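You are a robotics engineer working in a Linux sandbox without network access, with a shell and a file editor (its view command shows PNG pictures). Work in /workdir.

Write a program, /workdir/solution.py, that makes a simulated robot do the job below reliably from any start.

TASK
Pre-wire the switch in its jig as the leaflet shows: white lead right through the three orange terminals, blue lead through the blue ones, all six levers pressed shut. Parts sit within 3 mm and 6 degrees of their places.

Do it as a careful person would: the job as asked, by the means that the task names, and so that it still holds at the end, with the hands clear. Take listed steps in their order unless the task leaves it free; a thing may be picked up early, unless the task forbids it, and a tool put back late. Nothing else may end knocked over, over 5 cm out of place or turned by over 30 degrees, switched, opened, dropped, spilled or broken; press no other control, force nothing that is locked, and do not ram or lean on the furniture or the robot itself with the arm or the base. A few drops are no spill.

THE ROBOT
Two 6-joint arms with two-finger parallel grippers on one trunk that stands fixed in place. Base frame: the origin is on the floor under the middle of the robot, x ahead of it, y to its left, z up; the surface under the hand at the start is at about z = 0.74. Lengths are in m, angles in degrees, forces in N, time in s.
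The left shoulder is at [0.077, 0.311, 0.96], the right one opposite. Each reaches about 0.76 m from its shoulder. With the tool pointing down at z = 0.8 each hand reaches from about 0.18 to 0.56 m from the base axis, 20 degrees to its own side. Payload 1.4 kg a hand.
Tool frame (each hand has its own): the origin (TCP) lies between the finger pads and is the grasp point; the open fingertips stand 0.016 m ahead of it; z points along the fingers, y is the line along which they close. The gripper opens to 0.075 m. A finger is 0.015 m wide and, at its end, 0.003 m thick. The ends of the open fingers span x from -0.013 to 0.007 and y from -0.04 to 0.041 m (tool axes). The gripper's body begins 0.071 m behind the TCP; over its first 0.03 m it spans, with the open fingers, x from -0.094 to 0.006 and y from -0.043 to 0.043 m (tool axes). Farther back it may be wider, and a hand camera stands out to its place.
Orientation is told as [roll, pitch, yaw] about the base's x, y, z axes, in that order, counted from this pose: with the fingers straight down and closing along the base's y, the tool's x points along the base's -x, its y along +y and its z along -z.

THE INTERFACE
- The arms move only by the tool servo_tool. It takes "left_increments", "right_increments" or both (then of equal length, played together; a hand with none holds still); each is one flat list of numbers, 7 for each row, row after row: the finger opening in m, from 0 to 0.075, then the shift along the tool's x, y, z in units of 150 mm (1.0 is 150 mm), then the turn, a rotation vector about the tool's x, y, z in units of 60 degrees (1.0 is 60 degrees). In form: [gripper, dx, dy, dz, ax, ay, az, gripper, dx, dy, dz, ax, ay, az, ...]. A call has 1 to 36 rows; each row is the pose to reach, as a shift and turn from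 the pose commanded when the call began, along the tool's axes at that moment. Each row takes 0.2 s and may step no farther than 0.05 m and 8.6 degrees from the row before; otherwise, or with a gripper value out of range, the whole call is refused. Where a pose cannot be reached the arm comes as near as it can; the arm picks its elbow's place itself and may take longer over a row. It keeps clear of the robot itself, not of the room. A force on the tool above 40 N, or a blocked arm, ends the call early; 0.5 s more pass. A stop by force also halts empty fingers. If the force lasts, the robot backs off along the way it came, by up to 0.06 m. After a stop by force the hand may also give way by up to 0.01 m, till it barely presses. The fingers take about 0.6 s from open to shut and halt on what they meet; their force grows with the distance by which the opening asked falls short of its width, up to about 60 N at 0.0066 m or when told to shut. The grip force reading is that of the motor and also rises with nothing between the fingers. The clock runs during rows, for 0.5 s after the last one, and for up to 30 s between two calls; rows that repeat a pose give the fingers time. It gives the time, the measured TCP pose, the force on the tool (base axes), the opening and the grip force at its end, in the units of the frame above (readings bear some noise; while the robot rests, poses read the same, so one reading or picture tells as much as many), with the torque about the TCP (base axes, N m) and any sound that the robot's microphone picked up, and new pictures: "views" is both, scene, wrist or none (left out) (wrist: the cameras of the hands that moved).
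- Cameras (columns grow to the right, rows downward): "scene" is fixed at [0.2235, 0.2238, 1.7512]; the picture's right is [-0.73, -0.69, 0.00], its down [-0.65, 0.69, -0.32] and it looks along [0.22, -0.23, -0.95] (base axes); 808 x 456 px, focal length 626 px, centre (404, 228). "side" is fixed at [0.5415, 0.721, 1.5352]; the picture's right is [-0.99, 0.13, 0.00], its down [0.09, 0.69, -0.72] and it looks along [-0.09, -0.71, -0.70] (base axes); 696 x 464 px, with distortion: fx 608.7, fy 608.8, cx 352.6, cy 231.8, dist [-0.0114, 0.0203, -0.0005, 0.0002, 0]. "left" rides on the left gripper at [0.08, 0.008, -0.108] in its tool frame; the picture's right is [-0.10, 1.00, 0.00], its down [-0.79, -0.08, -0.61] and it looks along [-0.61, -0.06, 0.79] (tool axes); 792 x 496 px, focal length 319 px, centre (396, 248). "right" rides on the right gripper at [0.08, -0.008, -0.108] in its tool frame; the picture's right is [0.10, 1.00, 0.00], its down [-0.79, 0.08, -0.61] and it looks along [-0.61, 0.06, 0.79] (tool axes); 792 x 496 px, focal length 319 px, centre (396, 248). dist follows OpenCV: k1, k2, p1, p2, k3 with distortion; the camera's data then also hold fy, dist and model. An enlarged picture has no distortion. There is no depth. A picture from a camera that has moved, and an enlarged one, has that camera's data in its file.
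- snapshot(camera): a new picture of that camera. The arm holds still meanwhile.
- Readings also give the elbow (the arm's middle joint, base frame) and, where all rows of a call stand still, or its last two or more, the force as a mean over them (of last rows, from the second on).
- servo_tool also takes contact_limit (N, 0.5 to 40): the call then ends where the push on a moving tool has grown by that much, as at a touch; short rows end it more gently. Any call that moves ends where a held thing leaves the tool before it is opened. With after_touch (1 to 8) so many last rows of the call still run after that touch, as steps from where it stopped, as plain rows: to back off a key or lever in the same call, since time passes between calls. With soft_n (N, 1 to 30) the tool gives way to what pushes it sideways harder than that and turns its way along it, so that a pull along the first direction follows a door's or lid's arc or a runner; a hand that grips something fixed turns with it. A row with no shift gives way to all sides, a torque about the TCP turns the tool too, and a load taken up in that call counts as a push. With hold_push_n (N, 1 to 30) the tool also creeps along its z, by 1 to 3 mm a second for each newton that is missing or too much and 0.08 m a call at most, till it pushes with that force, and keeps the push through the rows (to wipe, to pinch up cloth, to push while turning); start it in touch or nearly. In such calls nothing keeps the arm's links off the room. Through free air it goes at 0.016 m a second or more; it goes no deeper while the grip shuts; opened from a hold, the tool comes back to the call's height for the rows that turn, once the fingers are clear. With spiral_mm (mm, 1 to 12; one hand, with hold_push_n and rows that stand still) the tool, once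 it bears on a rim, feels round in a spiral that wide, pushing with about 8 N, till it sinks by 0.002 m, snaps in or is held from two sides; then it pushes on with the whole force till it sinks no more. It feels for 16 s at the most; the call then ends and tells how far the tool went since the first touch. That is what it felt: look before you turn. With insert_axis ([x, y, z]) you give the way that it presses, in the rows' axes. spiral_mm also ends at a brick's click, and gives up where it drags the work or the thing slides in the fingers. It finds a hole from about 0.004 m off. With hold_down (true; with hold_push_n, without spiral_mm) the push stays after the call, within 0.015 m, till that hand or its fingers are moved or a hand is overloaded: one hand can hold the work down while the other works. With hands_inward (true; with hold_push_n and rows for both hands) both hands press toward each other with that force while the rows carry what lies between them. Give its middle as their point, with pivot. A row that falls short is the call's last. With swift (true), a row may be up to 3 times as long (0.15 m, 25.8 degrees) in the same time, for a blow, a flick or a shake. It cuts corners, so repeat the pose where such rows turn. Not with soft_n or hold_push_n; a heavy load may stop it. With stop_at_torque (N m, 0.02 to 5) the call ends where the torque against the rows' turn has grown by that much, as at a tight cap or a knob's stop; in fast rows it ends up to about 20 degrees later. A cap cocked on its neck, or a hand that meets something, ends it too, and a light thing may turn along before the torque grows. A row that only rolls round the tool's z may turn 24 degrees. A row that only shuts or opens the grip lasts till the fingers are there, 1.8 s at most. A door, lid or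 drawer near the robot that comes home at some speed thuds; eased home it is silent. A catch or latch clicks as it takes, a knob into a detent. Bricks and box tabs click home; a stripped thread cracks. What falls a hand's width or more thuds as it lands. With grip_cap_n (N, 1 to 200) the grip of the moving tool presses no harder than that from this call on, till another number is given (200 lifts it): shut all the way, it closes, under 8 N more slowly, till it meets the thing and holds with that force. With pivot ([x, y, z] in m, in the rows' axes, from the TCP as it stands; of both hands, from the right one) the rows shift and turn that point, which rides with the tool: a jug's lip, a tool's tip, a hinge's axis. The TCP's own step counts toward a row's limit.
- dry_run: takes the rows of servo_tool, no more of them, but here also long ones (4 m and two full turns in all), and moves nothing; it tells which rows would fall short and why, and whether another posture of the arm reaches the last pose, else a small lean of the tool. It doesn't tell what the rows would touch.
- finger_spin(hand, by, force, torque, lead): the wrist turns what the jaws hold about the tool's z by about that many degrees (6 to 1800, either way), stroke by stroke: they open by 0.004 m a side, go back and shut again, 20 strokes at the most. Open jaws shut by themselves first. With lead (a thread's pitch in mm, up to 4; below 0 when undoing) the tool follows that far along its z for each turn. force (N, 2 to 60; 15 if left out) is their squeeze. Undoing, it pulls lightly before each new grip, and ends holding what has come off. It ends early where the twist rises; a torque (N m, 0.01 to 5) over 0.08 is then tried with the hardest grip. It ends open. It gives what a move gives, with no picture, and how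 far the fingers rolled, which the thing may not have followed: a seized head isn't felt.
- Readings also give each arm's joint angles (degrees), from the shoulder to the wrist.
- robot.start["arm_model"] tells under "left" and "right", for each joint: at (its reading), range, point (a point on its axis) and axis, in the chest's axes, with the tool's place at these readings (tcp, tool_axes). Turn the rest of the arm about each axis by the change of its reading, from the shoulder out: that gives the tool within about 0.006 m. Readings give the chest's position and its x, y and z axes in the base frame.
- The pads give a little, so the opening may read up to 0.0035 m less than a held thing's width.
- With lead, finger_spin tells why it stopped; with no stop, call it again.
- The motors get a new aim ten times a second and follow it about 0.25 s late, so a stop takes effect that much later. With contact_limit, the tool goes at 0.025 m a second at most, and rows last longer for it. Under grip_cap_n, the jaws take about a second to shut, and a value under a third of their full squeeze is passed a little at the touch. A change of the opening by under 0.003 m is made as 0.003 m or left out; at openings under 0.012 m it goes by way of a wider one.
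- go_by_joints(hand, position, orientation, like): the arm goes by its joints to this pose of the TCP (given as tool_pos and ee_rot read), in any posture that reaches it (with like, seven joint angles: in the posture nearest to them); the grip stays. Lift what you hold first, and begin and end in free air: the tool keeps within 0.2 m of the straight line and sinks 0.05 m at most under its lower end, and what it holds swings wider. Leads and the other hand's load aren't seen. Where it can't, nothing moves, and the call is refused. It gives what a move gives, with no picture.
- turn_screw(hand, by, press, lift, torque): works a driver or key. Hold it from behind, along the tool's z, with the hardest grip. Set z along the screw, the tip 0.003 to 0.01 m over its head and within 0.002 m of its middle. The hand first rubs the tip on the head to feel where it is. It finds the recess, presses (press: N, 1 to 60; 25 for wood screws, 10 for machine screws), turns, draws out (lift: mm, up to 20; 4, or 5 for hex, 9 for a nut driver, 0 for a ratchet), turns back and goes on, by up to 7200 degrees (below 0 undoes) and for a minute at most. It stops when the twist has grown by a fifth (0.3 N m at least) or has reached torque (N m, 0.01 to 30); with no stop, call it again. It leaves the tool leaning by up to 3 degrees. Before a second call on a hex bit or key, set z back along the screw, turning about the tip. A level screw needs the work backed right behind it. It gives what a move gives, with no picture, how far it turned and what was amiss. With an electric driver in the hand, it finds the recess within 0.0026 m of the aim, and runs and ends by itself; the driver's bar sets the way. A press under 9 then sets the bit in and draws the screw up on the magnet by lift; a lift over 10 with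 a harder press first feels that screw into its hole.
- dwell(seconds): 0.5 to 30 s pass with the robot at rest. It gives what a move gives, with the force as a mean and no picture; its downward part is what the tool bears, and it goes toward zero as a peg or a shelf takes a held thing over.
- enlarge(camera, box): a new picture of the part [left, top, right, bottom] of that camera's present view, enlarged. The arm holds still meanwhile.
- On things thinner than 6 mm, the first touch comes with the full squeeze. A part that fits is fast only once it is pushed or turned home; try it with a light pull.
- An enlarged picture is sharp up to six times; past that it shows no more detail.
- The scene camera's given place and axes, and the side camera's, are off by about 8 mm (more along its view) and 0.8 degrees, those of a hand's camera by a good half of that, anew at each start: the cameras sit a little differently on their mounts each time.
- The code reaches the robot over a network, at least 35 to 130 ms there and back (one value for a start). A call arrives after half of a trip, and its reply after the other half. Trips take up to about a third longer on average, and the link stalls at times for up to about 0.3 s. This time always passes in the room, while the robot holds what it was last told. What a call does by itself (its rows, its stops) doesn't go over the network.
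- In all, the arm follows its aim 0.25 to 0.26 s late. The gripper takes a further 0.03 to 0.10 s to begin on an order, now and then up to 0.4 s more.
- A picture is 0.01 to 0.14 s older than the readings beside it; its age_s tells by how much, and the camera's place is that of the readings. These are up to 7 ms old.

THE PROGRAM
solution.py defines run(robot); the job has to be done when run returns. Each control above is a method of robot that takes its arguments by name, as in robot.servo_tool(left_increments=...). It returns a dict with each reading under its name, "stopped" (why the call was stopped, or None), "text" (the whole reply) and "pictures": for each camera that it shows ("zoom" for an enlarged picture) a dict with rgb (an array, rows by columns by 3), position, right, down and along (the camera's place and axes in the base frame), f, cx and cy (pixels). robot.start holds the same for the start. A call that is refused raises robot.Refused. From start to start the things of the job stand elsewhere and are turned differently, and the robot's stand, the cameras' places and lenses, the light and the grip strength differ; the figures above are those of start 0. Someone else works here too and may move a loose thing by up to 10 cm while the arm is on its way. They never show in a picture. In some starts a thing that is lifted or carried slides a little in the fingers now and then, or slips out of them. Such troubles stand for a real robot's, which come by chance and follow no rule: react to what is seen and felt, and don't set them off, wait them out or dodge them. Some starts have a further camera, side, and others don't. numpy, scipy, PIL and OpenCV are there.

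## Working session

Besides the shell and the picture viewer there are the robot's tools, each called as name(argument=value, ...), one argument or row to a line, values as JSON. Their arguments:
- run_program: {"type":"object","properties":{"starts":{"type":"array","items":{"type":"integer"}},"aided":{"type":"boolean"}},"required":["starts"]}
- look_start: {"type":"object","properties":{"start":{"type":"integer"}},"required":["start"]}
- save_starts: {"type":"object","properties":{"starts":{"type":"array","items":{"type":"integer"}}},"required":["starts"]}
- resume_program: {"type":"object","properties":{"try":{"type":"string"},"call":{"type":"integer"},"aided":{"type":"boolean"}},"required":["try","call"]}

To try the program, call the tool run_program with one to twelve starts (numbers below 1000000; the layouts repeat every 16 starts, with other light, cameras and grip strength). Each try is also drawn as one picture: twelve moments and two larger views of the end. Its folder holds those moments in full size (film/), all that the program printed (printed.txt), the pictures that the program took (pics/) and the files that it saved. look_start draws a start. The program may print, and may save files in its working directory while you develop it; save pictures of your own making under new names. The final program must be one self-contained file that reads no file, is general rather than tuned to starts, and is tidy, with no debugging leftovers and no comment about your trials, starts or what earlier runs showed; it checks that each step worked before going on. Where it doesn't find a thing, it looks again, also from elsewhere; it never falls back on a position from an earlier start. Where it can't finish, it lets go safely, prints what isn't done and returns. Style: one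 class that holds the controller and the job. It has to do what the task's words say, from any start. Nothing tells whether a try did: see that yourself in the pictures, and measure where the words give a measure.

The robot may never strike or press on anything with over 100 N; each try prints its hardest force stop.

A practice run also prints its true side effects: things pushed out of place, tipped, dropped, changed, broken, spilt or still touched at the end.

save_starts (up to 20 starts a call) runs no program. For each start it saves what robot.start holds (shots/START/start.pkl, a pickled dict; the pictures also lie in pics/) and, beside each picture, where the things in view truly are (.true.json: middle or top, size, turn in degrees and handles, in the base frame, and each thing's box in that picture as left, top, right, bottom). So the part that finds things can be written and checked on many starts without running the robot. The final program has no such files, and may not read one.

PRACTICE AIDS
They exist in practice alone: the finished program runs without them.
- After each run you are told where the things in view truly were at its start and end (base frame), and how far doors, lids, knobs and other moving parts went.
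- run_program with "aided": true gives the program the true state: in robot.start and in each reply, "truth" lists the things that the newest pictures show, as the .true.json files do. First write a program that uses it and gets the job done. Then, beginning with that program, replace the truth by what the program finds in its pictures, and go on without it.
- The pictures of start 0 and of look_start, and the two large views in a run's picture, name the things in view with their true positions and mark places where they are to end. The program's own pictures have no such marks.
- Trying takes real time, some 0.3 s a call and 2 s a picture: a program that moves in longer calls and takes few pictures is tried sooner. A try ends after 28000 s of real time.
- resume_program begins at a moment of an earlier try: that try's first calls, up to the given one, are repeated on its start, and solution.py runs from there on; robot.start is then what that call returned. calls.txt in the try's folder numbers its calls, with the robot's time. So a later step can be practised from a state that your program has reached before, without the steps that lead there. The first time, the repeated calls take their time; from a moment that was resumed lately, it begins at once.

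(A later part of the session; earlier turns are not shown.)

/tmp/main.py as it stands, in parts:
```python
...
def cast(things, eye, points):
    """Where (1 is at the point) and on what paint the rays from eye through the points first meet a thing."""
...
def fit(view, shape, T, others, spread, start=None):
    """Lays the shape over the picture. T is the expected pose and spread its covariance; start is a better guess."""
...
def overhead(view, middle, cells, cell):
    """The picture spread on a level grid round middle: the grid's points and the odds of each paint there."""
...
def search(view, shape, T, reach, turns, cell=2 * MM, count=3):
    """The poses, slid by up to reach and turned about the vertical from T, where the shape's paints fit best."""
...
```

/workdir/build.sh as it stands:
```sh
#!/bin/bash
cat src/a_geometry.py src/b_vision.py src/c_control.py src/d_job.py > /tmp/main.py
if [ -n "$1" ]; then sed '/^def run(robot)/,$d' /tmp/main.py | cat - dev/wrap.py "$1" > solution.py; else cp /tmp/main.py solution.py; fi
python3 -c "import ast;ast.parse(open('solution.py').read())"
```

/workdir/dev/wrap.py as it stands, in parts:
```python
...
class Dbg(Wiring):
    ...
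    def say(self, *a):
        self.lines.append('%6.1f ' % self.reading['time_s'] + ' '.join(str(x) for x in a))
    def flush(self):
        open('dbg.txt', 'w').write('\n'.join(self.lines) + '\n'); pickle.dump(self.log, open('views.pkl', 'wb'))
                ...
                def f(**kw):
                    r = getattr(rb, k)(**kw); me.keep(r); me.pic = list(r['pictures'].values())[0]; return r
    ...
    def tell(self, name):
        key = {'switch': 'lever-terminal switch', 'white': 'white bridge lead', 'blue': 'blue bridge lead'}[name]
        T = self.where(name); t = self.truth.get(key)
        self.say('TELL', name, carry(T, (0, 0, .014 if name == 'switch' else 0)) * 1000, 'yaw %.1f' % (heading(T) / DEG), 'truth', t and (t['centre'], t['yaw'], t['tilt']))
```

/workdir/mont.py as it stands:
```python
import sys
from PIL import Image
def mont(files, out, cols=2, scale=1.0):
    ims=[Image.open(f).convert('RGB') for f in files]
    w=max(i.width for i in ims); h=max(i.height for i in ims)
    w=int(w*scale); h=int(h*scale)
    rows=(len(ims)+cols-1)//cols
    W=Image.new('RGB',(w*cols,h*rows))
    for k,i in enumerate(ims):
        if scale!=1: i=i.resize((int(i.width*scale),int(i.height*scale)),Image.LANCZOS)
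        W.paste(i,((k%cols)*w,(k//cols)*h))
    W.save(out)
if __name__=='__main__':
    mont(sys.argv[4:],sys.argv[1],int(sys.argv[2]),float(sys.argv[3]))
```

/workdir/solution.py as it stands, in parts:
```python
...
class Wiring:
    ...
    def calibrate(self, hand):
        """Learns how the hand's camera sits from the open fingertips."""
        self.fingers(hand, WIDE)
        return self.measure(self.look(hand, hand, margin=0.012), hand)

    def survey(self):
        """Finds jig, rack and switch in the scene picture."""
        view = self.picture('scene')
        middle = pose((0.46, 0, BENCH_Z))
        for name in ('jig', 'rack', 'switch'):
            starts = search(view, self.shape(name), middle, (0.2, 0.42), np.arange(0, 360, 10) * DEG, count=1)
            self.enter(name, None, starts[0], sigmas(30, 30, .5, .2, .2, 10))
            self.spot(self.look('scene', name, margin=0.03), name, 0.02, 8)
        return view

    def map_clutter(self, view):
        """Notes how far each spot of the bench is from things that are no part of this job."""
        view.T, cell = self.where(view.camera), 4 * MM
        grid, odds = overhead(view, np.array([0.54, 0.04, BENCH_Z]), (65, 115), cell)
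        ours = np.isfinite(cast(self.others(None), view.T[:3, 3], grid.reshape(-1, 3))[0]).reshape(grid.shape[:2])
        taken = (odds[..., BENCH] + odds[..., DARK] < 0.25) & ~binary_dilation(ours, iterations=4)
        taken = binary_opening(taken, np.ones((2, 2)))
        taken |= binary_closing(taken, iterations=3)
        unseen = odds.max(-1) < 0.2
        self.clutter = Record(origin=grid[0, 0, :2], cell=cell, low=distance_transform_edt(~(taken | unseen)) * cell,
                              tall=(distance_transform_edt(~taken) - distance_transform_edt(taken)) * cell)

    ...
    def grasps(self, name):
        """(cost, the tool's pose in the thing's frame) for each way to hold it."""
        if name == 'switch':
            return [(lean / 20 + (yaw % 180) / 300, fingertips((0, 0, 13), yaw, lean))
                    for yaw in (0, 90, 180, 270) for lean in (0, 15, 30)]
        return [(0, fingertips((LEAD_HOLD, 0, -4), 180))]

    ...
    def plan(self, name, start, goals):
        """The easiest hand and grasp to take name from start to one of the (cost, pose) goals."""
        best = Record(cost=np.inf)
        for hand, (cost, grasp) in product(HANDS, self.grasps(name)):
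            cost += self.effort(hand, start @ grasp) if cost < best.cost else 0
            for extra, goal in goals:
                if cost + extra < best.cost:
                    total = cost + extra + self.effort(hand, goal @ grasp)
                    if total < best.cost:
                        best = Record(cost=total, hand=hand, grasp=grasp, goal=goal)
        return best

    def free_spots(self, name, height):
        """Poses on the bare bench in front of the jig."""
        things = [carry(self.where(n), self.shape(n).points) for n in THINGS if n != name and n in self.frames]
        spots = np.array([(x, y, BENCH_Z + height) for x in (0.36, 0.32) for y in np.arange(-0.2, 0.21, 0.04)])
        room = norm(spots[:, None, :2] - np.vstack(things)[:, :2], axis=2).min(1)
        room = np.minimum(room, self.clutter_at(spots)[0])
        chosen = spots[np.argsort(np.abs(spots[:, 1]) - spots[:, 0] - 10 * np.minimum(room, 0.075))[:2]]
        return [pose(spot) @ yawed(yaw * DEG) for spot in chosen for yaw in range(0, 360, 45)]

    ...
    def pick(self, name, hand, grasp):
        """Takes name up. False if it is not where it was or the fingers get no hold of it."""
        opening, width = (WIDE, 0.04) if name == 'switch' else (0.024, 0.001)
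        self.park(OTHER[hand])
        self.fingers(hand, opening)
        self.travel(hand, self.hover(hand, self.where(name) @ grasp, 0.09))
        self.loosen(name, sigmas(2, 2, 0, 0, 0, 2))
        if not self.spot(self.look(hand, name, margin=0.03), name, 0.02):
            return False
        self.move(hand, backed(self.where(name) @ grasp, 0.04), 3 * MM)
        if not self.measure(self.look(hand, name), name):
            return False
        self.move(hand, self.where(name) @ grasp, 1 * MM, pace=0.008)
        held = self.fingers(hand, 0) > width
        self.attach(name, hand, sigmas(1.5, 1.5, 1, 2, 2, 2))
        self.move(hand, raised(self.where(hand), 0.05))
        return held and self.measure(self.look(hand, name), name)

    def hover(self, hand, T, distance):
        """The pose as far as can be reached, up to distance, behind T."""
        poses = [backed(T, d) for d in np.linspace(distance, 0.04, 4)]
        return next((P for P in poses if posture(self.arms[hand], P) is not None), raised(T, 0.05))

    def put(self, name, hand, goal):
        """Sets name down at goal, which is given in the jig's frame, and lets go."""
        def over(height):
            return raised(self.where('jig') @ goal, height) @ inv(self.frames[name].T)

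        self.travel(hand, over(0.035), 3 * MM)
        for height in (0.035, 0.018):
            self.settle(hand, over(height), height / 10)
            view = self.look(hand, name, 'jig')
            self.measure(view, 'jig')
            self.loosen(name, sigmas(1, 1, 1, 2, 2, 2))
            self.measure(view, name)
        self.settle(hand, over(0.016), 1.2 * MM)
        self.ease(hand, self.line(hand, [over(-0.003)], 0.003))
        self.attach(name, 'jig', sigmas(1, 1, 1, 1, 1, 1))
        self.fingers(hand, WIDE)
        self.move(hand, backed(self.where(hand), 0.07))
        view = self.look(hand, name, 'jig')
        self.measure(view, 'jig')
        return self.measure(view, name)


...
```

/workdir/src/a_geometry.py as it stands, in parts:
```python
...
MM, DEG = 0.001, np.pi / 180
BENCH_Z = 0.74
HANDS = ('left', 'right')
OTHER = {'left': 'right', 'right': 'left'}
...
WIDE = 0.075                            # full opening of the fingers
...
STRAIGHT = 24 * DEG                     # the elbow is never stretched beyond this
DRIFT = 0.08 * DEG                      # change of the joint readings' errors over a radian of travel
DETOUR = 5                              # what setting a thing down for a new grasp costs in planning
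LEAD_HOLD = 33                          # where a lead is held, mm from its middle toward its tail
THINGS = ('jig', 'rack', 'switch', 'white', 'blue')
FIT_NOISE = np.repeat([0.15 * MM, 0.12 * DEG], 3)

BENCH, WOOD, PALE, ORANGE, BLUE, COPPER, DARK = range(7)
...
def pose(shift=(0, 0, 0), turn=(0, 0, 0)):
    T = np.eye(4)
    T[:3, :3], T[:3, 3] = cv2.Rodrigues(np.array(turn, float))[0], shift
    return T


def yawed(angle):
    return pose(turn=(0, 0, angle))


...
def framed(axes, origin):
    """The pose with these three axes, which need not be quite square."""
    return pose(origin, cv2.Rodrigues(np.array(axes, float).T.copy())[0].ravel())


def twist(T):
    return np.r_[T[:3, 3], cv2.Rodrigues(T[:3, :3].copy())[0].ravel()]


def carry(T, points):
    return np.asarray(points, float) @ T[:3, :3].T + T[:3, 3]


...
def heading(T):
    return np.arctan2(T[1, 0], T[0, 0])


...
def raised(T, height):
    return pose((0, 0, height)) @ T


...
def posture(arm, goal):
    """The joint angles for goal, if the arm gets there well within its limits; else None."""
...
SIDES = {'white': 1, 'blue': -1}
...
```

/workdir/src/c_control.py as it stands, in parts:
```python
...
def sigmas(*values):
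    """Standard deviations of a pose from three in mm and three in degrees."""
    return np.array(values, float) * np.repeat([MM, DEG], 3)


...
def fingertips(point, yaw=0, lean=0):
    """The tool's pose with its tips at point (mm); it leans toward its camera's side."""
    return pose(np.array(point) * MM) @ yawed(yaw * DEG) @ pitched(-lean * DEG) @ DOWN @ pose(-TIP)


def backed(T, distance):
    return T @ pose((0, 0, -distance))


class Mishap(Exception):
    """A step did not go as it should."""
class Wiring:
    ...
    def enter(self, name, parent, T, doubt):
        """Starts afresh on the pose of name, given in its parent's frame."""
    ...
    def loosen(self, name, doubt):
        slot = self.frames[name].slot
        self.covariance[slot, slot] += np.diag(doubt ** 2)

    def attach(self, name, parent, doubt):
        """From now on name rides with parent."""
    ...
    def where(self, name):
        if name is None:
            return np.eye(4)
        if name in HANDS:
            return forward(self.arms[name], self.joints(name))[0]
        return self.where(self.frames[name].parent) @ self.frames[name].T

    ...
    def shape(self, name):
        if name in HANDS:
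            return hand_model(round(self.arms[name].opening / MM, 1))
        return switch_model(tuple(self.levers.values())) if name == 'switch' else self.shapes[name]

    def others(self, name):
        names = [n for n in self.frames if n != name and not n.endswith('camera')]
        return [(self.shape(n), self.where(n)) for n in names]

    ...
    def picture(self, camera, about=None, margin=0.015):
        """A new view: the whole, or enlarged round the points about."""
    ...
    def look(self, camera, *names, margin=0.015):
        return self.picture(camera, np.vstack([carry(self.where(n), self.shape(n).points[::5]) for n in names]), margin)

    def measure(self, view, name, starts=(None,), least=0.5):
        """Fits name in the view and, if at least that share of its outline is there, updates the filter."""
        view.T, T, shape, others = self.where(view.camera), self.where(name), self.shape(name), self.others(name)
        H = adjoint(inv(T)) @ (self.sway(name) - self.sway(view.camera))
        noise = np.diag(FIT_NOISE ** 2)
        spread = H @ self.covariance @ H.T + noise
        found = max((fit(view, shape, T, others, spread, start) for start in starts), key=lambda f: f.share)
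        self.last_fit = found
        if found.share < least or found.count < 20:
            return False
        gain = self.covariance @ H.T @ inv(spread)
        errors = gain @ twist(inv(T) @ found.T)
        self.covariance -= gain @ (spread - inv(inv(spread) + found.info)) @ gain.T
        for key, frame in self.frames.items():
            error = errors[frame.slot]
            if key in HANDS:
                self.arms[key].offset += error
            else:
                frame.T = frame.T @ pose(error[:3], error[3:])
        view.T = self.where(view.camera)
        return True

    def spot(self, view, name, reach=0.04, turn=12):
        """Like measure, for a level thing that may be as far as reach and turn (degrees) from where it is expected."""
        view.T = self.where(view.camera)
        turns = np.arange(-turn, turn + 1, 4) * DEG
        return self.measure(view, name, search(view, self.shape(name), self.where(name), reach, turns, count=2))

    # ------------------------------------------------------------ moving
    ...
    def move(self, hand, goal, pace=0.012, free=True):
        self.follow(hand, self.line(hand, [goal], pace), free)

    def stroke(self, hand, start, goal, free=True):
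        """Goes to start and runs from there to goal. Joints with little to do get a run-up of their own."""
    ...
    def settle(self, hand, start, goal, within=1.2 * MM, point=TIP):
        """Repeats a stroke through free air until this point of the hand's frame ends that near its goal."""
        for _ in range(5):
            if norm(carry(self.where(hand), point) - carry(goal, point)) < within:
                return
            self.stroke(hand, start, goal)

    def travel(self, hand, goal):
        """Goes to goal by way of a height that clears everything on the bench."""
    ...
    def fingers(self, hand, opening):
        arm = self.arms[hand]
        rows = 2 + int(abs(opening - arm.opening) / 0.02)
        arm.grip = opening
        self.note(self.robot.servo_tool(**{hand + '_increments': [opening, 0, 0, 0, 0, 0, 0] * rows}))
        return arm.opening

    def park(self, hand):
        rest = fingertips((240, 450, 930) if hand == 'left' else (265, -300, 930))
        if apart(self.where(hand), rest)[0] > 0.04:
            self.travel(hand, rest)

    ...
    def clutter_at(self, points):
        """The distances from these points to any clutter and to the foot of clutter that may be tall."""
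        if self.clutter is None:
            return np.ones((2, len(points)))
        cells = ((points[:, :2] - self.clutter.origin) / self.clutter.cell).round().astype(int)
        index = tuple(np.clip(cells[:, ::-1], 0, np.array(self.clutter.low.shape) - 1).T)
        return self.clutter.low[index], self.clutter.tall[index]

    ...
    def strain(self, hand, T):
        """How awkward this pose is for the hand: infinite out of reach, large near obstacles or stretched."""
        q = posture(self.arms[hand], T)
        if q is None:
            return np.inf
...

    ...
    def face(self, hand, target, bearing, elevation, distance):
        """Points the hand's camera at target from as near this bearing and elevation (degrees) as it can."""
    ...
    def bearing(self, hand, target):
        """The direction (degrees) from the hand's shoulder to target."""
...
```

View /tmp/m.png

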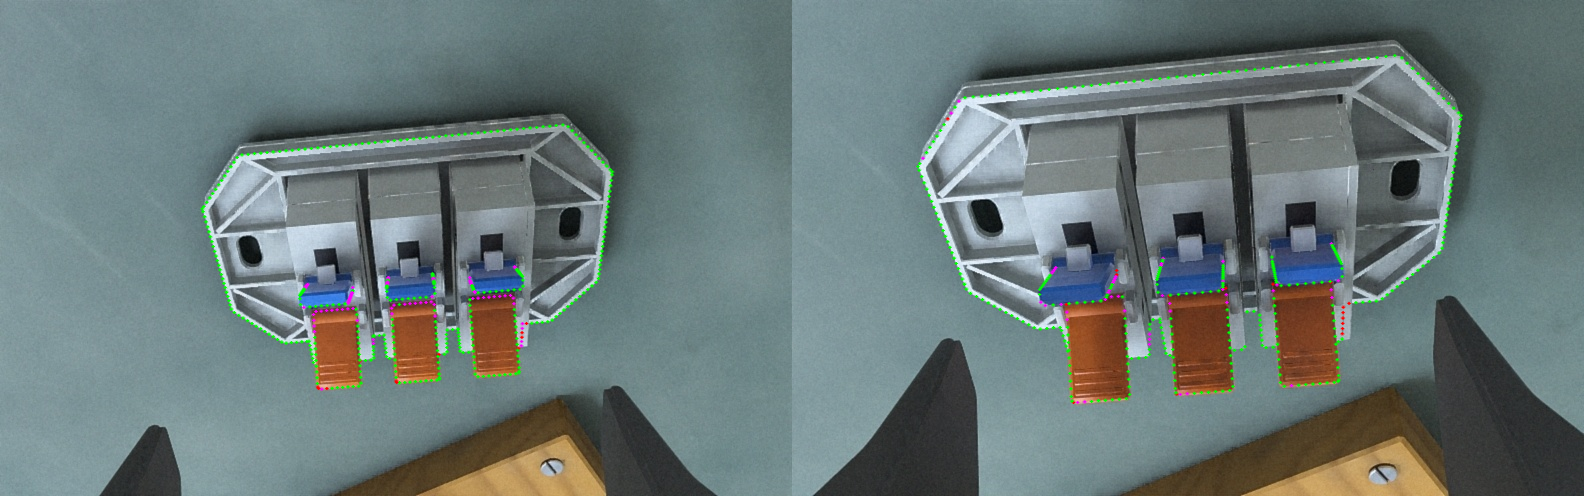

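```bash
cd /workdir && python3 - <<'EOF'
p='src/c_control.py'; s=open(p).read()
s=s.replace("""        found = max((fit(view, shape, T, others, spread, start) for start in starts), key=lambda f: f.share)
""","""        found = max((fit(view, shape, T, others, spread, start) for start in starts), key=lambda f: f.share)
        if found.share < 0.75:
            wider = fit(view, shape, T, others, spread + np.diag(SURPRISE ** 2), starts[0])
            found = wider if wider.share > found.share + 0.1 else found
""")
s=s.replace("""        return self.measure(view, name, search(view, self.shape(name), self.where(name), reach, turns, count=2))
""","""        starts = search(view, self.shape(name), self.where(name), reach, turns, CELLS[name], 2)
        return self.measure(view, name, starts)
""")
s=s.replace("""        return self.measure(view, name, starts)
""","""        return self.measure(view, name, starts)

    def seen_from(self, frame, name):
        return inv(self.where(frame)) @ self.where(name)
""")
open(p,'w').write(s)
p='src/a_geometry.py'; s=open(p).read()
s=s.replace("DRIFT = 0.08 * DEG ","DRIFT = 0.1 * DEG  ")
s=s.replace("""FIT_NOISE =""","""CELLS = {'jig': 2 * MM, 'rack': 2 * MM, 'switch': 2 * MM, 'white': MM, 'blue': MM}       # grain of the search
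SEAT, NOTCH = 18 * MM, 25 * MM          # heights of the switch in the jig and of the leads in the rack
HOME, STROKE = (31, 11, 22.5), 61.6     # in the switch: where a lead's middle ends, and how deep its tip then is
SURPRISE = np.repeat([2.5 * MM, 1 * DEG], 3)
FIT_NOISE =""")
open(p,'w').write(s)
EOF
cat > src/d_job.py <<'EOF'

    # ------------------------------------------------------------ finding the things

    def calibrate(self, hand):
        """Learns how the hand's camera sits from the open fingertips."""
        self.fingers(hand, WIDE)
        return self.measure(self.look(hand, hand, margin=0.012), hand)

    def survey(self):
        """Finds jig, rack and switch in the scene picture."""
        view = self.picture('scene')
        middle = pose((0.46, 0, BENCH_Z))
        for name in ('jig', 'rack', 'switch'):
            starts = search(view, self.shape(name), middle, (0.2, 0.42), np.arange(0, 360, 10) * DEG, count=1)
            self.enter(name, None, starts[0], sigmas(30, 30, .5, .2, .2, 10))
            close = self.look('scene', name, margin=0.03)
            turns = np.r_[-8:9:4, 172:189:4] * DEG
            self.measure(close, name, [search(close, self.shape(name), starts[0], 0.02, t, count=1)[0] for t in (turns[:5], turns[5:])])
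            if name == 'rack':
                for lead in SIDES:
                    starts = search(close, self.shape(lead), raised(self.where('rack'), NOTCH), 0.035, turns, MM, count=1)
                    self.enter(lead, None, starts[0], sigmas(10, 10, .7, 0, .7, 5))
                    self.measure(close, lead, starts)
        return view

    def map_clutter(self, view):
        """Notes how far each spot of the bench is from things that are no part of this job."""
        view.T, cell = self.where(view.camera), 4 * MM
        grid, odds = overhead(view, np.array([0.54, 0.04, BENCH_Z]), (65, 115), cell)
        ours = np.isfinite(cast(self.others(None), view.T[:3, 3], grid.reshape(-1, 3))[0]).reshape(grid.shape[:2])
        taken = (odds[..., BENCH] + odds[..., DARK] < 0.25) & ~binary_dilation(ours, iterations=4)
        taken = binary_opening(taken, np.ones((2, 2)))
        taken |= binary_closing(taken, iterations=3)
        unseen = odds.max(-1) < 0.2
        self.clutter = Record(origin=grid[0, 0, :2], cell=cell, low=distance_transform_edt(~(taken | unseen)) * cell,
                              tall=(distance_transform_edt(~taken) - distance_transform_edt(taken)) * cell)

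    def prepare(self):
        for hand in HANDS:
            self.park(hand)
            self.calibrate(hand)
        scene = self.survey()
        for hand in HANDS:
            jig = self.where('jig')[:3, 3]
            self.face(hand, jig, self.bearing(hand, jig), 55, 0.28)
            self.spot(self.look(hand, 'jig', margin=0.05), 'jig', 0.05)
            self.park(hand)
        self.map_clutter(scene)

    # ------------------------------------------------------------ picking and placing

    def grasps(self, name):
        """(cost, the tool's pose in the thing's frame) for each way to hold it."""
        if name == 'switch':
            return [(lean / 20 + (yaw % 180) / 300, fingertips((0, 0, 13), yaw, lean))
                    for yaw in (0, 90, 180, 270) for lean in (0, 15, 30)]
        return [(0, fingertips((LEAD_HOLD, 0, -4), 180))]

    def effort(self, hand, T):
        cost = self.strain(hand, T)
        return cost if cost == np.inf or posture(self.arms[hand], raised(T, 0.05)) is not None else np.inf

    def plan(self, name, start, goals):
        """The easiest hand and grasp to take name from start to one of the (cost, pose) goals."""
        best = Record(cost=np.inf)
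        for hand, (cost, grasp) in product(HANDS, self.grasps(name)):
            cost += self.effort(hand, start @ grasp) if cost < best.cost else 0
            for extra, goal in goals:
                if cost + extra < best.cost:
                    total = cost + extra + self.effort(hand, goal @ grasp)
                    if total < best.cost:
                        best = Record(cost=total, hand=hand, grasp=grasp, goal=goal)
        return best

    def free_spots(self, name, height):
        """Poses on the bare bench in front of the jig."""
        things = [carry(self.where(n), self.shape(n).points) for n in THINGS if n != name and n in self.frames]
        spots = np.array([(x, y, BENCH_Z + height) for x in (0.36, 0.32) for y in np.arange(-0.2, 0.21, 0.04)])
        room = norm(spots[:, None, :2] - np.vstack(things)[:, :2], axis=2).min(1)
        room = np.minimum(room, self.clutter_at(spots)[0])
        chosen = spots[np.argsort(np.abs(spots[:, 1]) - spots[:, 0] - 10 * np.minimum(room, 0.075))[:2]]
        return [pose(spot) @ yawed(yaw * DEG) for spot in chosen for yaw in range(0, 360, 45)]

    def route(self, name, goals):
        """A plan straight to a goal or, where that is too awkward, to a spot from which it is easy."""
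        start = self.where(name)
        plan = self.plan(name, start, goals)
        plan.direct = True
        if plan.cost > DETOUR:
            spots = [(DETOUR + self.plan(name, spot, goals).cost, spot) for spot in self.free_spots(name, 0)]
            detour = self.plan(name, start, spots)
            if detour.cost < plan.cost:
                plan, detour.direct = detour, False
        if plan.cost == np.inf:
            raise Mishap(f'the {name} is out of reach')
        return plan

    def pick(self, name, hand, grasp):
        """Takes name up."""
        opening, width = (WIDE, 0.04) if name == 'switch' else (0.024, 0)
        self.park(OTHER[hand])
        self.fingers(hand, opening)
        self.travel(hand, self.hover(hand, self.where(name) @ grasp, 0.09))
        self.loosen(name, sigmas(2, 2, 0, 0, 0, 2))
        if not self.spot(self.look(hand, name, margin=0.03), name, 0.02):
            raise Mishap(f'the {name} is not where it was')
        self.move(hand, backed(self.where(name) @ grasp, 0.04))
        if not self.measure(self.look(hand, name), name):
            raise Mishap(f'the {name} is not where it was')
        self.move(hand, self.where(name) @ grasp, 0.006)
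        if self.fingers(hand, 0) < width:
            raise Mishap(f'the fingers got no hold of the {name}')
        self.attach(name, hand, sigmas(1.5, 1.5, 1, 2, 2, 2))
        if name in SIDES:
            self.square_lead(name, hand)
        self.move(hand, raised(self.where(hand), 0.04))
        self.measure(self.look(hand, name), name)

    def square_lead(self, name, hand):
        """The pads have pushed the lead into the plane between them."""
        T = self.frames[name].T
        along = T[:3, 0] * [1, 0, 1] / norm(T[[0, 2], 0])
        across = np.array([0, np.sign(T[1, 1]), 0])
        self.enter(name, hand, framed([along, across, np.cross(along, across)], T[:3, 3] * [1, 0, 1]), sigmas(2, .5, 2, 0, 2, .7))

    def hover(self, hand, T, distance):
        """The pose as far as can be reached, up to distance, behind T."""
        poses = [backed(T, d) for d in np.linspace(distance, 0.04, 4)]
        return next((P for P in poses if posture(self.arms[hand], P) is not None), raised(T, 0.05))

    def put(self, name, hand, goal):
        """Sets name down at goal, which is given in the jig's frame, and lets go."""
        def over(height):
            return raised(self.where('jig') @ goal, height) @ inv(self.frames[name].T)

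        self.travel(hand, over(0.045))
        for height in (0.045, 0.018):
            self.move(hand, over(height), 0.005)
            view = self.look(hand, name, 'jig')
            self.measure(view, 'jig')
            self.loosen(name, sigmas(1, 1, 1, 2, 2, 2))
            self.measure(view, name)
        self.settle(hand, over(0.04), over(0.018), 1.5 * MM)
        self.move(hand, over(-0.003), 0.005, False)
        self.attach(name, 'jig', sigmas(1, 1, 1, 1, 1, 1))
        self.fingers(hand, WIDE)
        self.move(hand, backed(self.where(hand), 0.07))
        view = self.look(hand, name, 'jig')
        self.measure(view, 'jig')
        return self.measure(view, name)

    # ------------------------------------------------------------ the steps of the job

    def seat_switch(self):
        while True:
            plan = self.route('switch', [(0, self.where('jig') @ pose((0, 0, SEAT)))])
            goal = inv(self.where('jig')) @ plan.goal
            self.pick('switch', plan.hand, plan.grasp)
            self.put('switch', plan.hand, goal)
            if plan.direct:
                return

    def home(self, name, roll=0):
        """The lead's place in the switch's frame."""
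        return pose(np.array(HOME) * [1, SIDES[name], 1] * MM, (roll * DEG, 0, 0))

    def thread(self, name):
        plan = self.route(name, [(roll / 15, self.where('switch') @ self.home(name, roll)) for roll in (0, 10, 20, 30)])
        hand, home = plan.hand, inv(self.where('switch')) @ plan.goal

        def at(depth, height=0):
            """The hand's pose with the lead's tip this deep in the terminals."""
            return self.where('switch') @ pose(((STROKE - depth) * MM, 0, height)) @ home @ inv(self.frames[name].T)

        def watch():
            view = self.look(OTHER[hand], 'switch')
            self.measure(view, 'switch')
            self.measure(self.look(OTHER[hand], name, margin=0.008), name)

        self.pick(name, hand, plan.grasp)
        self.travel(hand, at(-30, 0.02))
        self.move(hand, at(-30, 0.005), 0.006)
        self.measure(self.look(hand, 'switch'), 'switch')
        mouth = carry(self.where('switch') @ home, (0, 0, 0))
        self.face(OTHER[hand], mouth, heading(self.where('switch')) / DEG + 70, 25, 0.26)
        watch()
        for k in range(3):
            self.stroke(hand, at(-32), at(-6))
            watch()
            self.say('TIP', carry(inv(home) @ self.seen_from('switch', name), (-.058, 0, 0)) * 1000 + [58 - STROKE, 0, 0])
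        self.stroke(hand, at(-20), at(8), False)
        for depth in (8, 25, 45, 62, 70, 80):
            if depth > 8:
                self.move(hand, at(depth), 0.005, False)
            self.loosen(name, sigmas(1, .5, .5, 0, 1, 1))
            self.loosen('switch', sigmas(1, .3, .3, .3, .3, .3))
            watch()
            self.say('TIP', depth, carry(inv(home) @ self.seen_from('switch', name), (-.058, 0, 0)) * 1000 + [58 - STROKE, 0, 0], twist(inv(home) @ self.seen_from('switch', name)) * U)
            self.tell(name); self.tell('switch')
        self.attach(name, 'switch', sigmas(1, .5, .5, 0, 1, 1))
        self.move(hand, self.where(hand), free=False)
        self.fingers(hand, 0.014)
        self.move(hand, backed(self.where(hand), 0.04))
        watch()
        self.tell(name); self.tell('switch')
EOF
cat > dev/x6.py <<'EOF'
def run(robot):
    w = Dbg(robot); w.verbose = True
    try:
        w.prepare(); w.tell('switch'); w.tell('white'); w.tell('blue')
        w.seat_switch(); w.tell('switch'); w.say('in jig', twist(w.frames['switch'].T) * U)
        w.thread('white')
        for h in HANDS: w.say(h, 'offset', w.arms[h].offset / DEG, 'lag', w.arms[h].lag.T / DEG)
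    finally: w.flush()
EOF
./build.sh dev/x6.py
```

```text
(no output)
```

run_program(
  starts=[0],
  aided=true,
)

```text
start 0: the program crashed; ended at 79 s after 40 calls; force stops 0; side effects: none; picture: runs/015_start0/film.png
truly, at the start (base frame, m): lever-terminal switch middle [0.519, 0.211, 0.754], turned 152.0 degrees; white bridge lead middle [0.452, -0.14, 0.765], turned -90.0 degrees; blue bridge lead middle [0.408, -0.14, 0.765], turned -90.0 degrees; grey bell push module middle [0.42, 0.44, 0.757], turned -90.0 degrees; white socket module middle [0.42, 0.385, 0.757], turned -90.0 degrees; cream switch module middle [0.42, 0.33, 0.757], turned -90.0 degrees; red pigtail middle [0.511, 0.434, 0.788], turned -90.0 degrees; brown pigtail middle [0.511, 0.402, 0.788], turned -90.0 degrees; white pigtail middle [0.512, 0.368, 0.788], turned -90.0 degrees; blue pigtail middle [0.547, 0.434, 0.788], turned -90.0 degrees; green pigtail middle [0.547, 0.4, 0.788], turned -90.0 degrees; black pigtail middle [0.548, 0.368, 0.788], turned -90.0 degrees; yellow pigtail middle [0.548, 0.336, 0.788], turned -90.0 degrees; first blue terminal lever middle [0.506, 0.229, 0.776], turned to 60.0 degrees (shut 0.0, open 60.0); first orange terminal lever middle [0.498, 0.212, 0.776], turned to 60.0 degrees (shut 0.0, open 60.0); white face plate middle [0.44, 0.755, 0.757], turned -90.0 degrees
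truly, at the end (base frame, m): lever-terminal switch middle [0.475, 0.05, 0.772], turned -90.0 degrees; white bridge lead middle [0.452, -0.14, 0.765], turned -90.0 degrees; blue bridge lead middle [0.408, -0.14, 0.765], turned -90.0 degrees; first blue terminal lever middle [0.466, 0.031, 0.794], turned to 60.0 degrees (shut 0.0, open 60.0); first orange terminal lever middle [0.484, 0.031, 0.794], turned to 60.0 degrees (shut 0.0, open 60.0); second blue terminal lever middle [0.466, 0.05, 0.794], turned to 60.0 degrees (shut 0.0, open 60.0); second orange terminal lever middle [0.484, 0.05, 0.794], turned to 60.0 degrees (shut 0.0, open 60.0); third blue terminal lever middle [0.466, 0.07, 0.794], turned to 60.0 degrees (shut 0.0, open 60.0); third orange terminal lever middle [0.485, 0.07, 0.794], turned to 60.0 degrees (shut 0.0, open 60.0); grey bell push module middle [0.42, 0.44, 0.757], turned -90.0 degrees; white socket module middle [0.42, 0.385, 0.757], turned -90.0 degrees; cream switch module middle [0.42, 0.33, 0.757], turned -90.0 degrees; red pigtail middle [0.511, 0.434, 0.788], turned -90.0 degrees; brown pigtail middle [0.511, 0.402, 0.788], turned -90.0 degrees; white pigtail middle [0.512, 0.368, 0.788], turned -90.0 degrees; blue pigtail middle [0.547, 0.434, 0.788], turned -90.0 degrees
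truly, parts that move: first blue terminal lever turns from 0 (shut) to 60 (open) degrees: 60 at the start, 60 to 60 on the way, 60 at the end; first orange terminal lever turns from 0 (shut) to 60 (open) degrees: 60 at the start, 60 to 60 on the way, 60 at the end; second orange terminal lever turns from 0 (shut) to 60 (open) degrees: 60 at the start, 60 to 60 on the way, 60 at the end; third orange terminal lever turns from 0 (shut) to 60 (open) degrees: 60 at the start, 60 to 60 on the way, 60 at the end; second blue terminal lever turns from 0 (shut) to 60 (open) degrees: 60 at the start, 60 to 60 on the way, 60 at the end; third blue terminal lever turns from 0 (shut) to 60 (open) degrees: 60 at the start, 60 to 60 on the way, 60 at the end
Traceback (most recent call last):
  File "solution.py", line 971, in run
    w.thread('white')
    ~~~~~~~~^^^^^^^^^
  File "solution.py", line 882, in thread
    self.pick(name, hand, plan.grasp)
    ~~~~~~~~~^^^^^^^^^^^^^^^^^^^^^^^^
  File "solution.py", line 808, in pick
    raise Mishap(f'the {name} is not where it was')
<run_path>.Mishap: the white is not where it was
```

```bash
cd /workdir; cat runs/015_start0/dbg.txt | cut -c1-190
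```

```text
   2.1   follow left 4 to [242. 450. 946.] err [-0.   0.   2.4] dq [ 0.15 -0.44 -0.14  0.2   0.22  0.05] F [0.8, -0.1, 0.3] w 75.0 
   3.1 v1 left camera left OK share 1.00 n 212 inn [-2.65 -1.81  7.1  -0.17  0.21 -0.04] sig [4.06 4.09 4.03 0.37 0.37 0.37] chi 2.1
   6.3   follow right 8 to [ 267. -300.  946.] err [-1.  -0.2  0.5] dq [ 0.05 -0.43  0.24 -0.02  0.2   0.25] F [-0.1, -0.3, -0.6] w 75.0 
   7.3 v2 right camera right OK share 1.00 n 210 inn [ 4.46 -3.06 -4.89  0.09 -0.    0.06] sig [4.06 4.09 4.03 0.37 0.37 0.37] chi 1.8
   7.3 v4 scene camera jig OK share 0.96 n 505 inn [  5.36   4.94 -20.03   0.01   0.11   0.82] sig [34.37 34.25 12.47  0.83  0.83 10.03] chi 1.7
   7.3 v5 scene camera rack FAIL share 0.24 n 95 inn [ -6.66 -19.18   0.51  -0.03   0.19  17.01] sig [32.05 32.14  1.72  0.49  0.48 10.03] chi 1.8
   7.3 v5 scene camera white FAIL share 0.08 n 19 inn [ 0.53 -0.36  0.02 -0.01 -0.01  0.3 ] sig [15.13 15.06  1.7   0.45  0.83  5.06] chi 0.1
   7.3 v5 scene camera blue FAIL share 0.12 n 28 inn [-0.11 -1.06  0.03 -0.02 -0.02  2.37] sig [14.86 15.45  1.96  0.45  0.82  5.06] chi 0.5
   7.3 v6 scene camera switch OK share 0.92 n 424 inn [-3.33 -3.8   1.33 -0.14  0.65  2.94] sig [31.99 31.99  1.78  0.49  0.48 10.03] chi 1.9
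  15.0   follow left 20 to [427.44  67.21 872.96] err [-4.34 -0.61 -3.26] dq [ 0.15  0.07  0.64 -0.02 -0.67 -0.29] F [-1.8, 0.8, -0.2] w 75.0 
  15.0 v7 left camera jig OK share 0.98 n 503 inn [-16.02 -10.95  -7.35  -4.23   0.65   0.59] sig [22.63 22.7  19.87  3.13  2.56  2.97] chi 2.3
  20.3   follow left 19 to [242. 450. 946.] err [-0.41 -0.39  1.69] dq [ 0.14 -0.17 -0.2   0.38  0.17  0.06] F [-0.6, -1.1, 0.2] w 75.0 
  24.7   follow right 16 to [435.38   8.33 883.07] err [-0.19  1.16 -1.57] dq [ 0.04  0.04  0.29 -0.43 -0.11  0.46] F [-0.8, -1.2, -0.7] w 75.0 
  24.7 v8 right camera jig OK share 0.95 n 472 inn [-26.57  -0.78  13.98   3.36   3.41  -2.14] sig [22.8  21.86 21.96  3.02  2.7   2.96] chi 3.4
  29.3   follow right 15 to [ 267. -300.  946.] err [0.12 0.01 0.54] dq [ 0.09 -0.2   0.02 -0.04  0.15  0.15] F [0.8, 0.2, -0.3] w 75.0 
  29.3 TELL switch [524.06 199.82 754.25] yaw 152.0 truth ([0.519, 0.211, 0.754], 152.0, 0)
  29.3 TELL white [ 453. -129.  765.] yaw -114.0 truth ([0.452, -0.14, 0.765], -90.0, 0)
  29.3 TELL blue [ 430. -169.  765.] yaw -102.0 truth ([0.408, -0.14, 0.765], -90.0, 0)
  36.2   follow left 21 to [535.84 222.59 856.12] err [ 0.36 -0.6  -0.36] dq [ 0.12  0.38 -0.62  0.34  0.15  0.19] F [-0.7, 0.3, 0.6] w 75.0 
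  36.2 v9 left camera switch OK share 0.82 n 365 inn [-4.25  0.61  1.61 -0.8  -0.72 -0.15] sig [4.17 3.99 2.97 0.61 0.75 2.07] chi 2.4
  38.7   follow left 5 to [536.36 207.5  807.92] err [-0.13 -0.43  0.41] dq [ 0.02  0.05 -0.19  0.22 -0.1  -0.1 ] F [-1.2, 0.4, -0.2] w 75.0 
  38.7 v10 left camera switch OK share 0.87 n 373 inn [-0.25  0.02 -0.67 -0.1  -0.16 -0.09] sig [0.86 0.84 0.82 0.25 0.25 0.25] chi 1.4
  41.5   follow left 7 to [531.05 199.06 769.26] err [-0.81 -0.48 -0.04] dq [ 0.05 -0.21  0.41 -0.24 -0.09  0.09] F [-0.7, 0.1, 0.5] w 75.0 
  46.0   follow left 4 to [530.42 198.27 809.34] err [-1.09  0.89 -5.37] dq [-0.08  0.86 -0.37  0.2  -0.02  0.01] F [0.6, -0.7, -0.9] w 56.4 
  46.0 v11 left camera switch OK share 0.66 n 274 inn [ 0.84  0.08 -0.06  0.03  0.01  0.07] sig [1.76 1.76 1.35 2.01 2.01 2.01] chi 0.5
  52.9   follow left 26 to [480.63  37.75 831.78] err [-3.82  1.92 -5.46] dq [-0.1   0.26  0.72 -0.03 -0.52 -0.38] F [0.8, 0.7, -1.9] w 56.4 
  54.6   follow left 2 to [480.63  37.75 831.78] err [-2.69  1.16 -1.2 ] dq [ 0.02 -0.3   0.81 -0.12 -0.11 -0.02] F [0.5, -1.7, -0.8] w 56.4 
  54.6 v12 left camera jig OK share 0.99 n 385 inn [ 2.39 -1.15 -0.03 -0.19 -0.29 -0.15] sig [3.01 2.84 2.27 0.51 0.47 0.52] chi 1.0
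  54.6 v12 left camera switch OK share 0.68 n 280 inn [-0.    0.02  0.07  0.25 -0.02  0.01] sig [1.02 1.03 1.03 2.01 2.01 2.01] chi 0.1
  57.5   follow left 6 to [480.59  38.05 804.71] err [ 0.57  1.04 -1.63] dq [-0.09  0.27 -0.14  0.02  0.13  0.02] F [1.0, -0.5, -0.5] w 56.4 
  57.5 v13 left camera jig OK share 0.94 n 416 inn [ 0.17  0.19 -0.12 -0.05 -0.07  0.07] sig [0.69 0.67 0.69 0.25 0.25 0.2 ] chi 0.8
  57.5 v13 left camera switch OK share 0.68 n 282 inn [-0.    0.01 -0.01 -0.03 -0.03  0.02] sig [1.02 1.07 1.03 2.03 2.01 2.02] chi 0.0
  59.5   follow left 2 to [484.08  44.92 826.73] err [-0.44  2.67  1.02] dq [-0.19 -0.81  1.27 -0.68  0.11 -0.21] F [-0.5, 0.4, -0.8] w 56.4 
  61.7   follow left 5 to [480.48  38.15 804.71] err [ 0.03 -0.1  -0.07] dq [-0.12  0.11 -0.19  0.13 -0.42 -0.23] F [1.1, -0.6, -1.1] w 56.4 
  64.0   follow left 5 to [480.47  38.17 783.71] err [-0.64 -0.33  4.85] dq [-0.   -0.71  0.22  0.29 -0.26 -0.14] F [-2.0, 1.0, 2.4] w 56.4 
  67.7   follow left 6 to [462.13  38.29 856.36] err [-0.04 -0.92  1.13] dq [-0.02 -0.13 -0.02 -0.01 -0.28  0.27] F [0.2, 0.2, -0.7] w 75.0 
  67.7 v14 left camera jig OK share 0.96 n 496 inn [-1.33  0.03 -0.31 -0.18  0.09  0.06] sig [1.59 1.57 1.52 0.3  0.27 0.27] chi 1.1
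  67.7 v14 left camera switch OK share 0.71 n 314 inn [-1.06  0.07 -0.3  -0.13  0.32  0.02] sig [1.25 1.26 1.28 1.06 1.03 1.05] chi 0.9
  67.7 TELL switch [481.11  37.1  773.37] yaw -91.2 truth ([0.475, 0.05, 0.772], -90.0, 0)
  67.7 in jig [ 0.13 -0.66 19.73  0.02 -0.03 -0.21]
  73.2   follow left 20 to [242. 450. 946.] err [ 0.3  -0.22  2.93] dq [ 0.06 -0.89  0.09 -0.11  0.01  0.2 ] F [-0.2, 0.0, 0.0] w 75.0 
  79.0   follow right 14 to [ 440.39 -157.32  867.  ] err [-2.76 -1.05  0.48] dq [-0.02 -0.5   0.76 -0.11 -0.01  0.59] F [-0.5, -0.9, -0.8] w 23.8 
  79.0 v15 right camera white FAIL share 0.06 n 13 inn [-1.62  3.32  0.09  0.04  0.01 10.9 ] sig [11.17 10.8   2.41  0.52  0.87  5.43] chi 2.0
```

```bash
cd /workdir && python3 mont.py /tmp/m.png 2 0.9 runs/015_start0/v003.jpg runs/015_start0/v005.jpg runs/015_start0/v015.jpg runs/015_start0/v014.jpg
```

```text
(no output)
```

View /tmp/m.png

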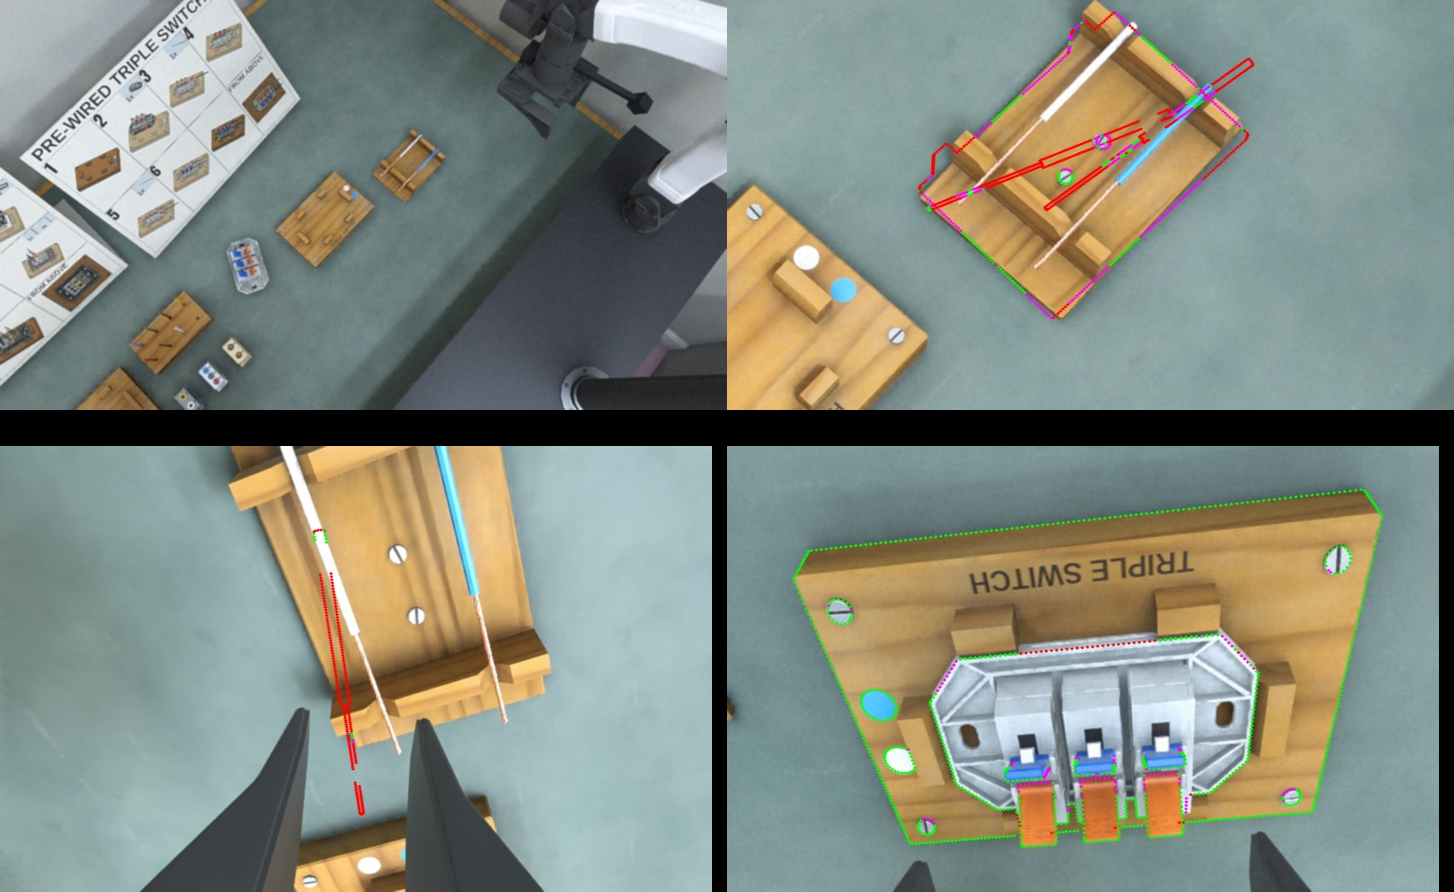

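```bash
cd /workdir && python3 - <<'EOF'
p='src/d_job.py'; s=open(p).read()
a=s.index("    def survey("); b=s.index("    def map_clutter(")
s=s[:a]+'''    def identify(self, view, name, near, reach, heights=(0,)):
        """Finds name, turned any way, within reach of the point near, level at one of these heights."""
        view.T, shape, others = self.where(view.camera), self.shape(name), self.others(name)
        turns, spread = np.arange(0, 360, 4) * DEG, np.diag(sigmas(10, 10, 8, 2, 2, 5) ** 2)
        starts = [T for height in heights
                  for T in search(view, shape, pose((*near[:2], BENCH_Z + height)), reach, turns, CELLS[name], 2)]
        fits = [(fit(view, shape, T, others, spread, T), T) for T in starts + [T @ yawed(np.pi) for T in starts]]
        found, T = max(fits, key=lambda pair: pair[0].share)
        if found.share < 0.5:
            return False
        self.enter(name, None, T, sigmas(30, 30, .7, 0 if name in SIDES else .2, .7 if name in SIDES else .2, 10))
        return self.measure(view, name, [found.T])

    def survey(self):
        """Finds jig, rack and switch in the scene picture."""
        view = self.picture('scene')
        for name in ('jig', 'rack', 'switch'):
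            for T in search(view, self.shape(name), pose((0.46, 0, BENCH_Z)), (0.2, 0.42), np.arange(0, 360, 10) * DEG):
                close = self.picture('scene', carry(T, self.shape(name).points), 0.03)
                if self.identify(close, name, T[:3, 3], 0.025):
                    break
            if name == 'rack':
                for lead in SIDES:
                    self.identify(close, lead, self.where('rack')[:3, 3], 0.035, [NOTCH])
        return view

'''+s[b:]
open(p,'w').write(s)
p='src/c_control.py'; s=open(p).read()
s=s.replace("""        noise = np.diag(FIT_NOISE ** 2)
        spread = H @ self.covariance @ H.T + noise
""","""        sight = np.r_[(inv(T) @ view.T)[:3, 3], 0, 0, 0] * (0.015 if name in SIDES else 0.005)
        spread = H @ self.covariance @ H.T + np.diag(FIT_NOISE ** 2) + np.outer(sight, sight)
""")
open(p,'w').write(s)
EOF
./build.sh dev/x6.py
```

```text
(no output)
```

run_program(
  starts=[0],
  aided=true,
)

```text
start 0: the program ran to its end; ended at 139 s after 88 calls; force stops 0; side effects: none; picture: runs/016_start0/film.png
truly, at the start (base frame, m): lever-terminal switch middle [0.519, 0.211, 0.754], turned 152.0 degrees; white bridge lead middle [0.452, -0.14, 0.765], turned -90.0 degrees; blue bridge lead middle [0.408, -0.14, 0.765], turned -90.0 degrees; grey bell push module middle [0.42, 0.44, 0.757], turned -90.0 degrees; white socket module middle [0.42, 0.385, 0.757], turned -90.0 degrees; cream switch module middle [0.42, 0.33, 0.757], turned -90.0 degrees; red pigtail middle [0.511, 0.434, 0.788], turned -90.0 degrees; brown pigtail middle [0.511, 0.402, 0.788], turned -90.0 degrees; white pigtail middle [0.512, 0.368, 0.788], turned -90.0 degrees; blue pigtail middle [0.547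, 0.434, 0.788], turned -90.0 degrees; green pigtail middle [0.547, 0.4, 0.788], turned -90.0 degrees; black pigtail middle [0.548, 0.368, 0.788], turned -90.0 degrees; yellow pigtail middle [0.548, 0.336, 0.788], turned -90.0 degrees; first blue terminal lever middle [0.506, 0.229, 0.776], turned to 60.0 degrees (shut 0.0, open 60.0); first orange terminal lever middle [0.498, 0.212, 0.776], turned to 60.0 degrees (shut 0.0, open 60.0); white face plate middle [0.44, 0.755, 0.757], turned -90.0 degrees
truly, at the end (base frame, m): lever-terminal switch middle [0.475, 0.05, 0.772], turned -90.0 degrees; white bridge lead middle [0.482, -0.128, 0.742], turned -92.0 degrees; blue bridge lead middle [0.408, -0.14, 0.765], turned -90.0 degrees; third blue terminal lever middle [0.466, 0.069, 0.794], turned to 60.0 degrees (shut 0.0, open 60.0); second blue terminal lever middle [0.466, 0.05, 0.794], turned to 60.0 degrees (shut 0.0, open 60.0); first blue terminal lever middle [0.466, 0.03, 0.794], turned to 60.0 degrees (shut 0.0, open 60.0); third orange terminal lever middle [0.485, 0.069, 0.794], turned to 60.0 degrees (shut 0.0, open 60.0); second orange terminal lever middle [0.485, 0.05, 0.794], turned to 60.0 degrees (shut 0.0, open 60.0); first orange terminal lever middle [0.485, 0.03, 0.794], turned to 60.0 degrees (shut 0.0, open 60.0); cream switch module middle [0.42, 0.33, 0.757], turned -90.0 degrees; yellow pigtail middle [0.548, 0.336, 0.788], turned -90.0 degrees; white pigtail middle [0.512, 0.368, 0.788], turned -90.0 degrees; white socket module middle [0.42, 0.385, 0.757], turned -90.0 degrees; black pigtail middle [0.548, 0.368, 0.788], turned -90.0 degrees; brown pigtail middle [0.511, 0.402, 0.788], turned -90.0 degrees; triple switch leaflet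 middle [0.769, 0.116, 0.873], turned -85.0 degrees
truly, parts that move: first blue terminal lever turns from 0 (shut) to 60 (open) degrees: 60 at the start, 60 to 60 on the way, 60 at the end; first orange terminal lever turns from 0 (shut) to 60 (open) degrees: 60 at the start, 60 to 60 on the way, 60 at the end; second orange terminal lever turns from 0 (shut) to 60 (open) degrees: 60 at the start, 60 to 60 on the way, 60 at the end; third orange terminal lever turns from 0 (shut) to 60 (open) degrees: 60 at the start, 60 to 60 on the way, 60 at the end; second blue terminal lever turns from 0 (shut) to 60 (open) degrees: 60 at the start, 60 to 60 on the way, 60 at the end; third blue terminal lever turns from 0 (shut) to 60 (open) degrees: 60 at the start, 60 to 60 on the way, 60 at the end
```

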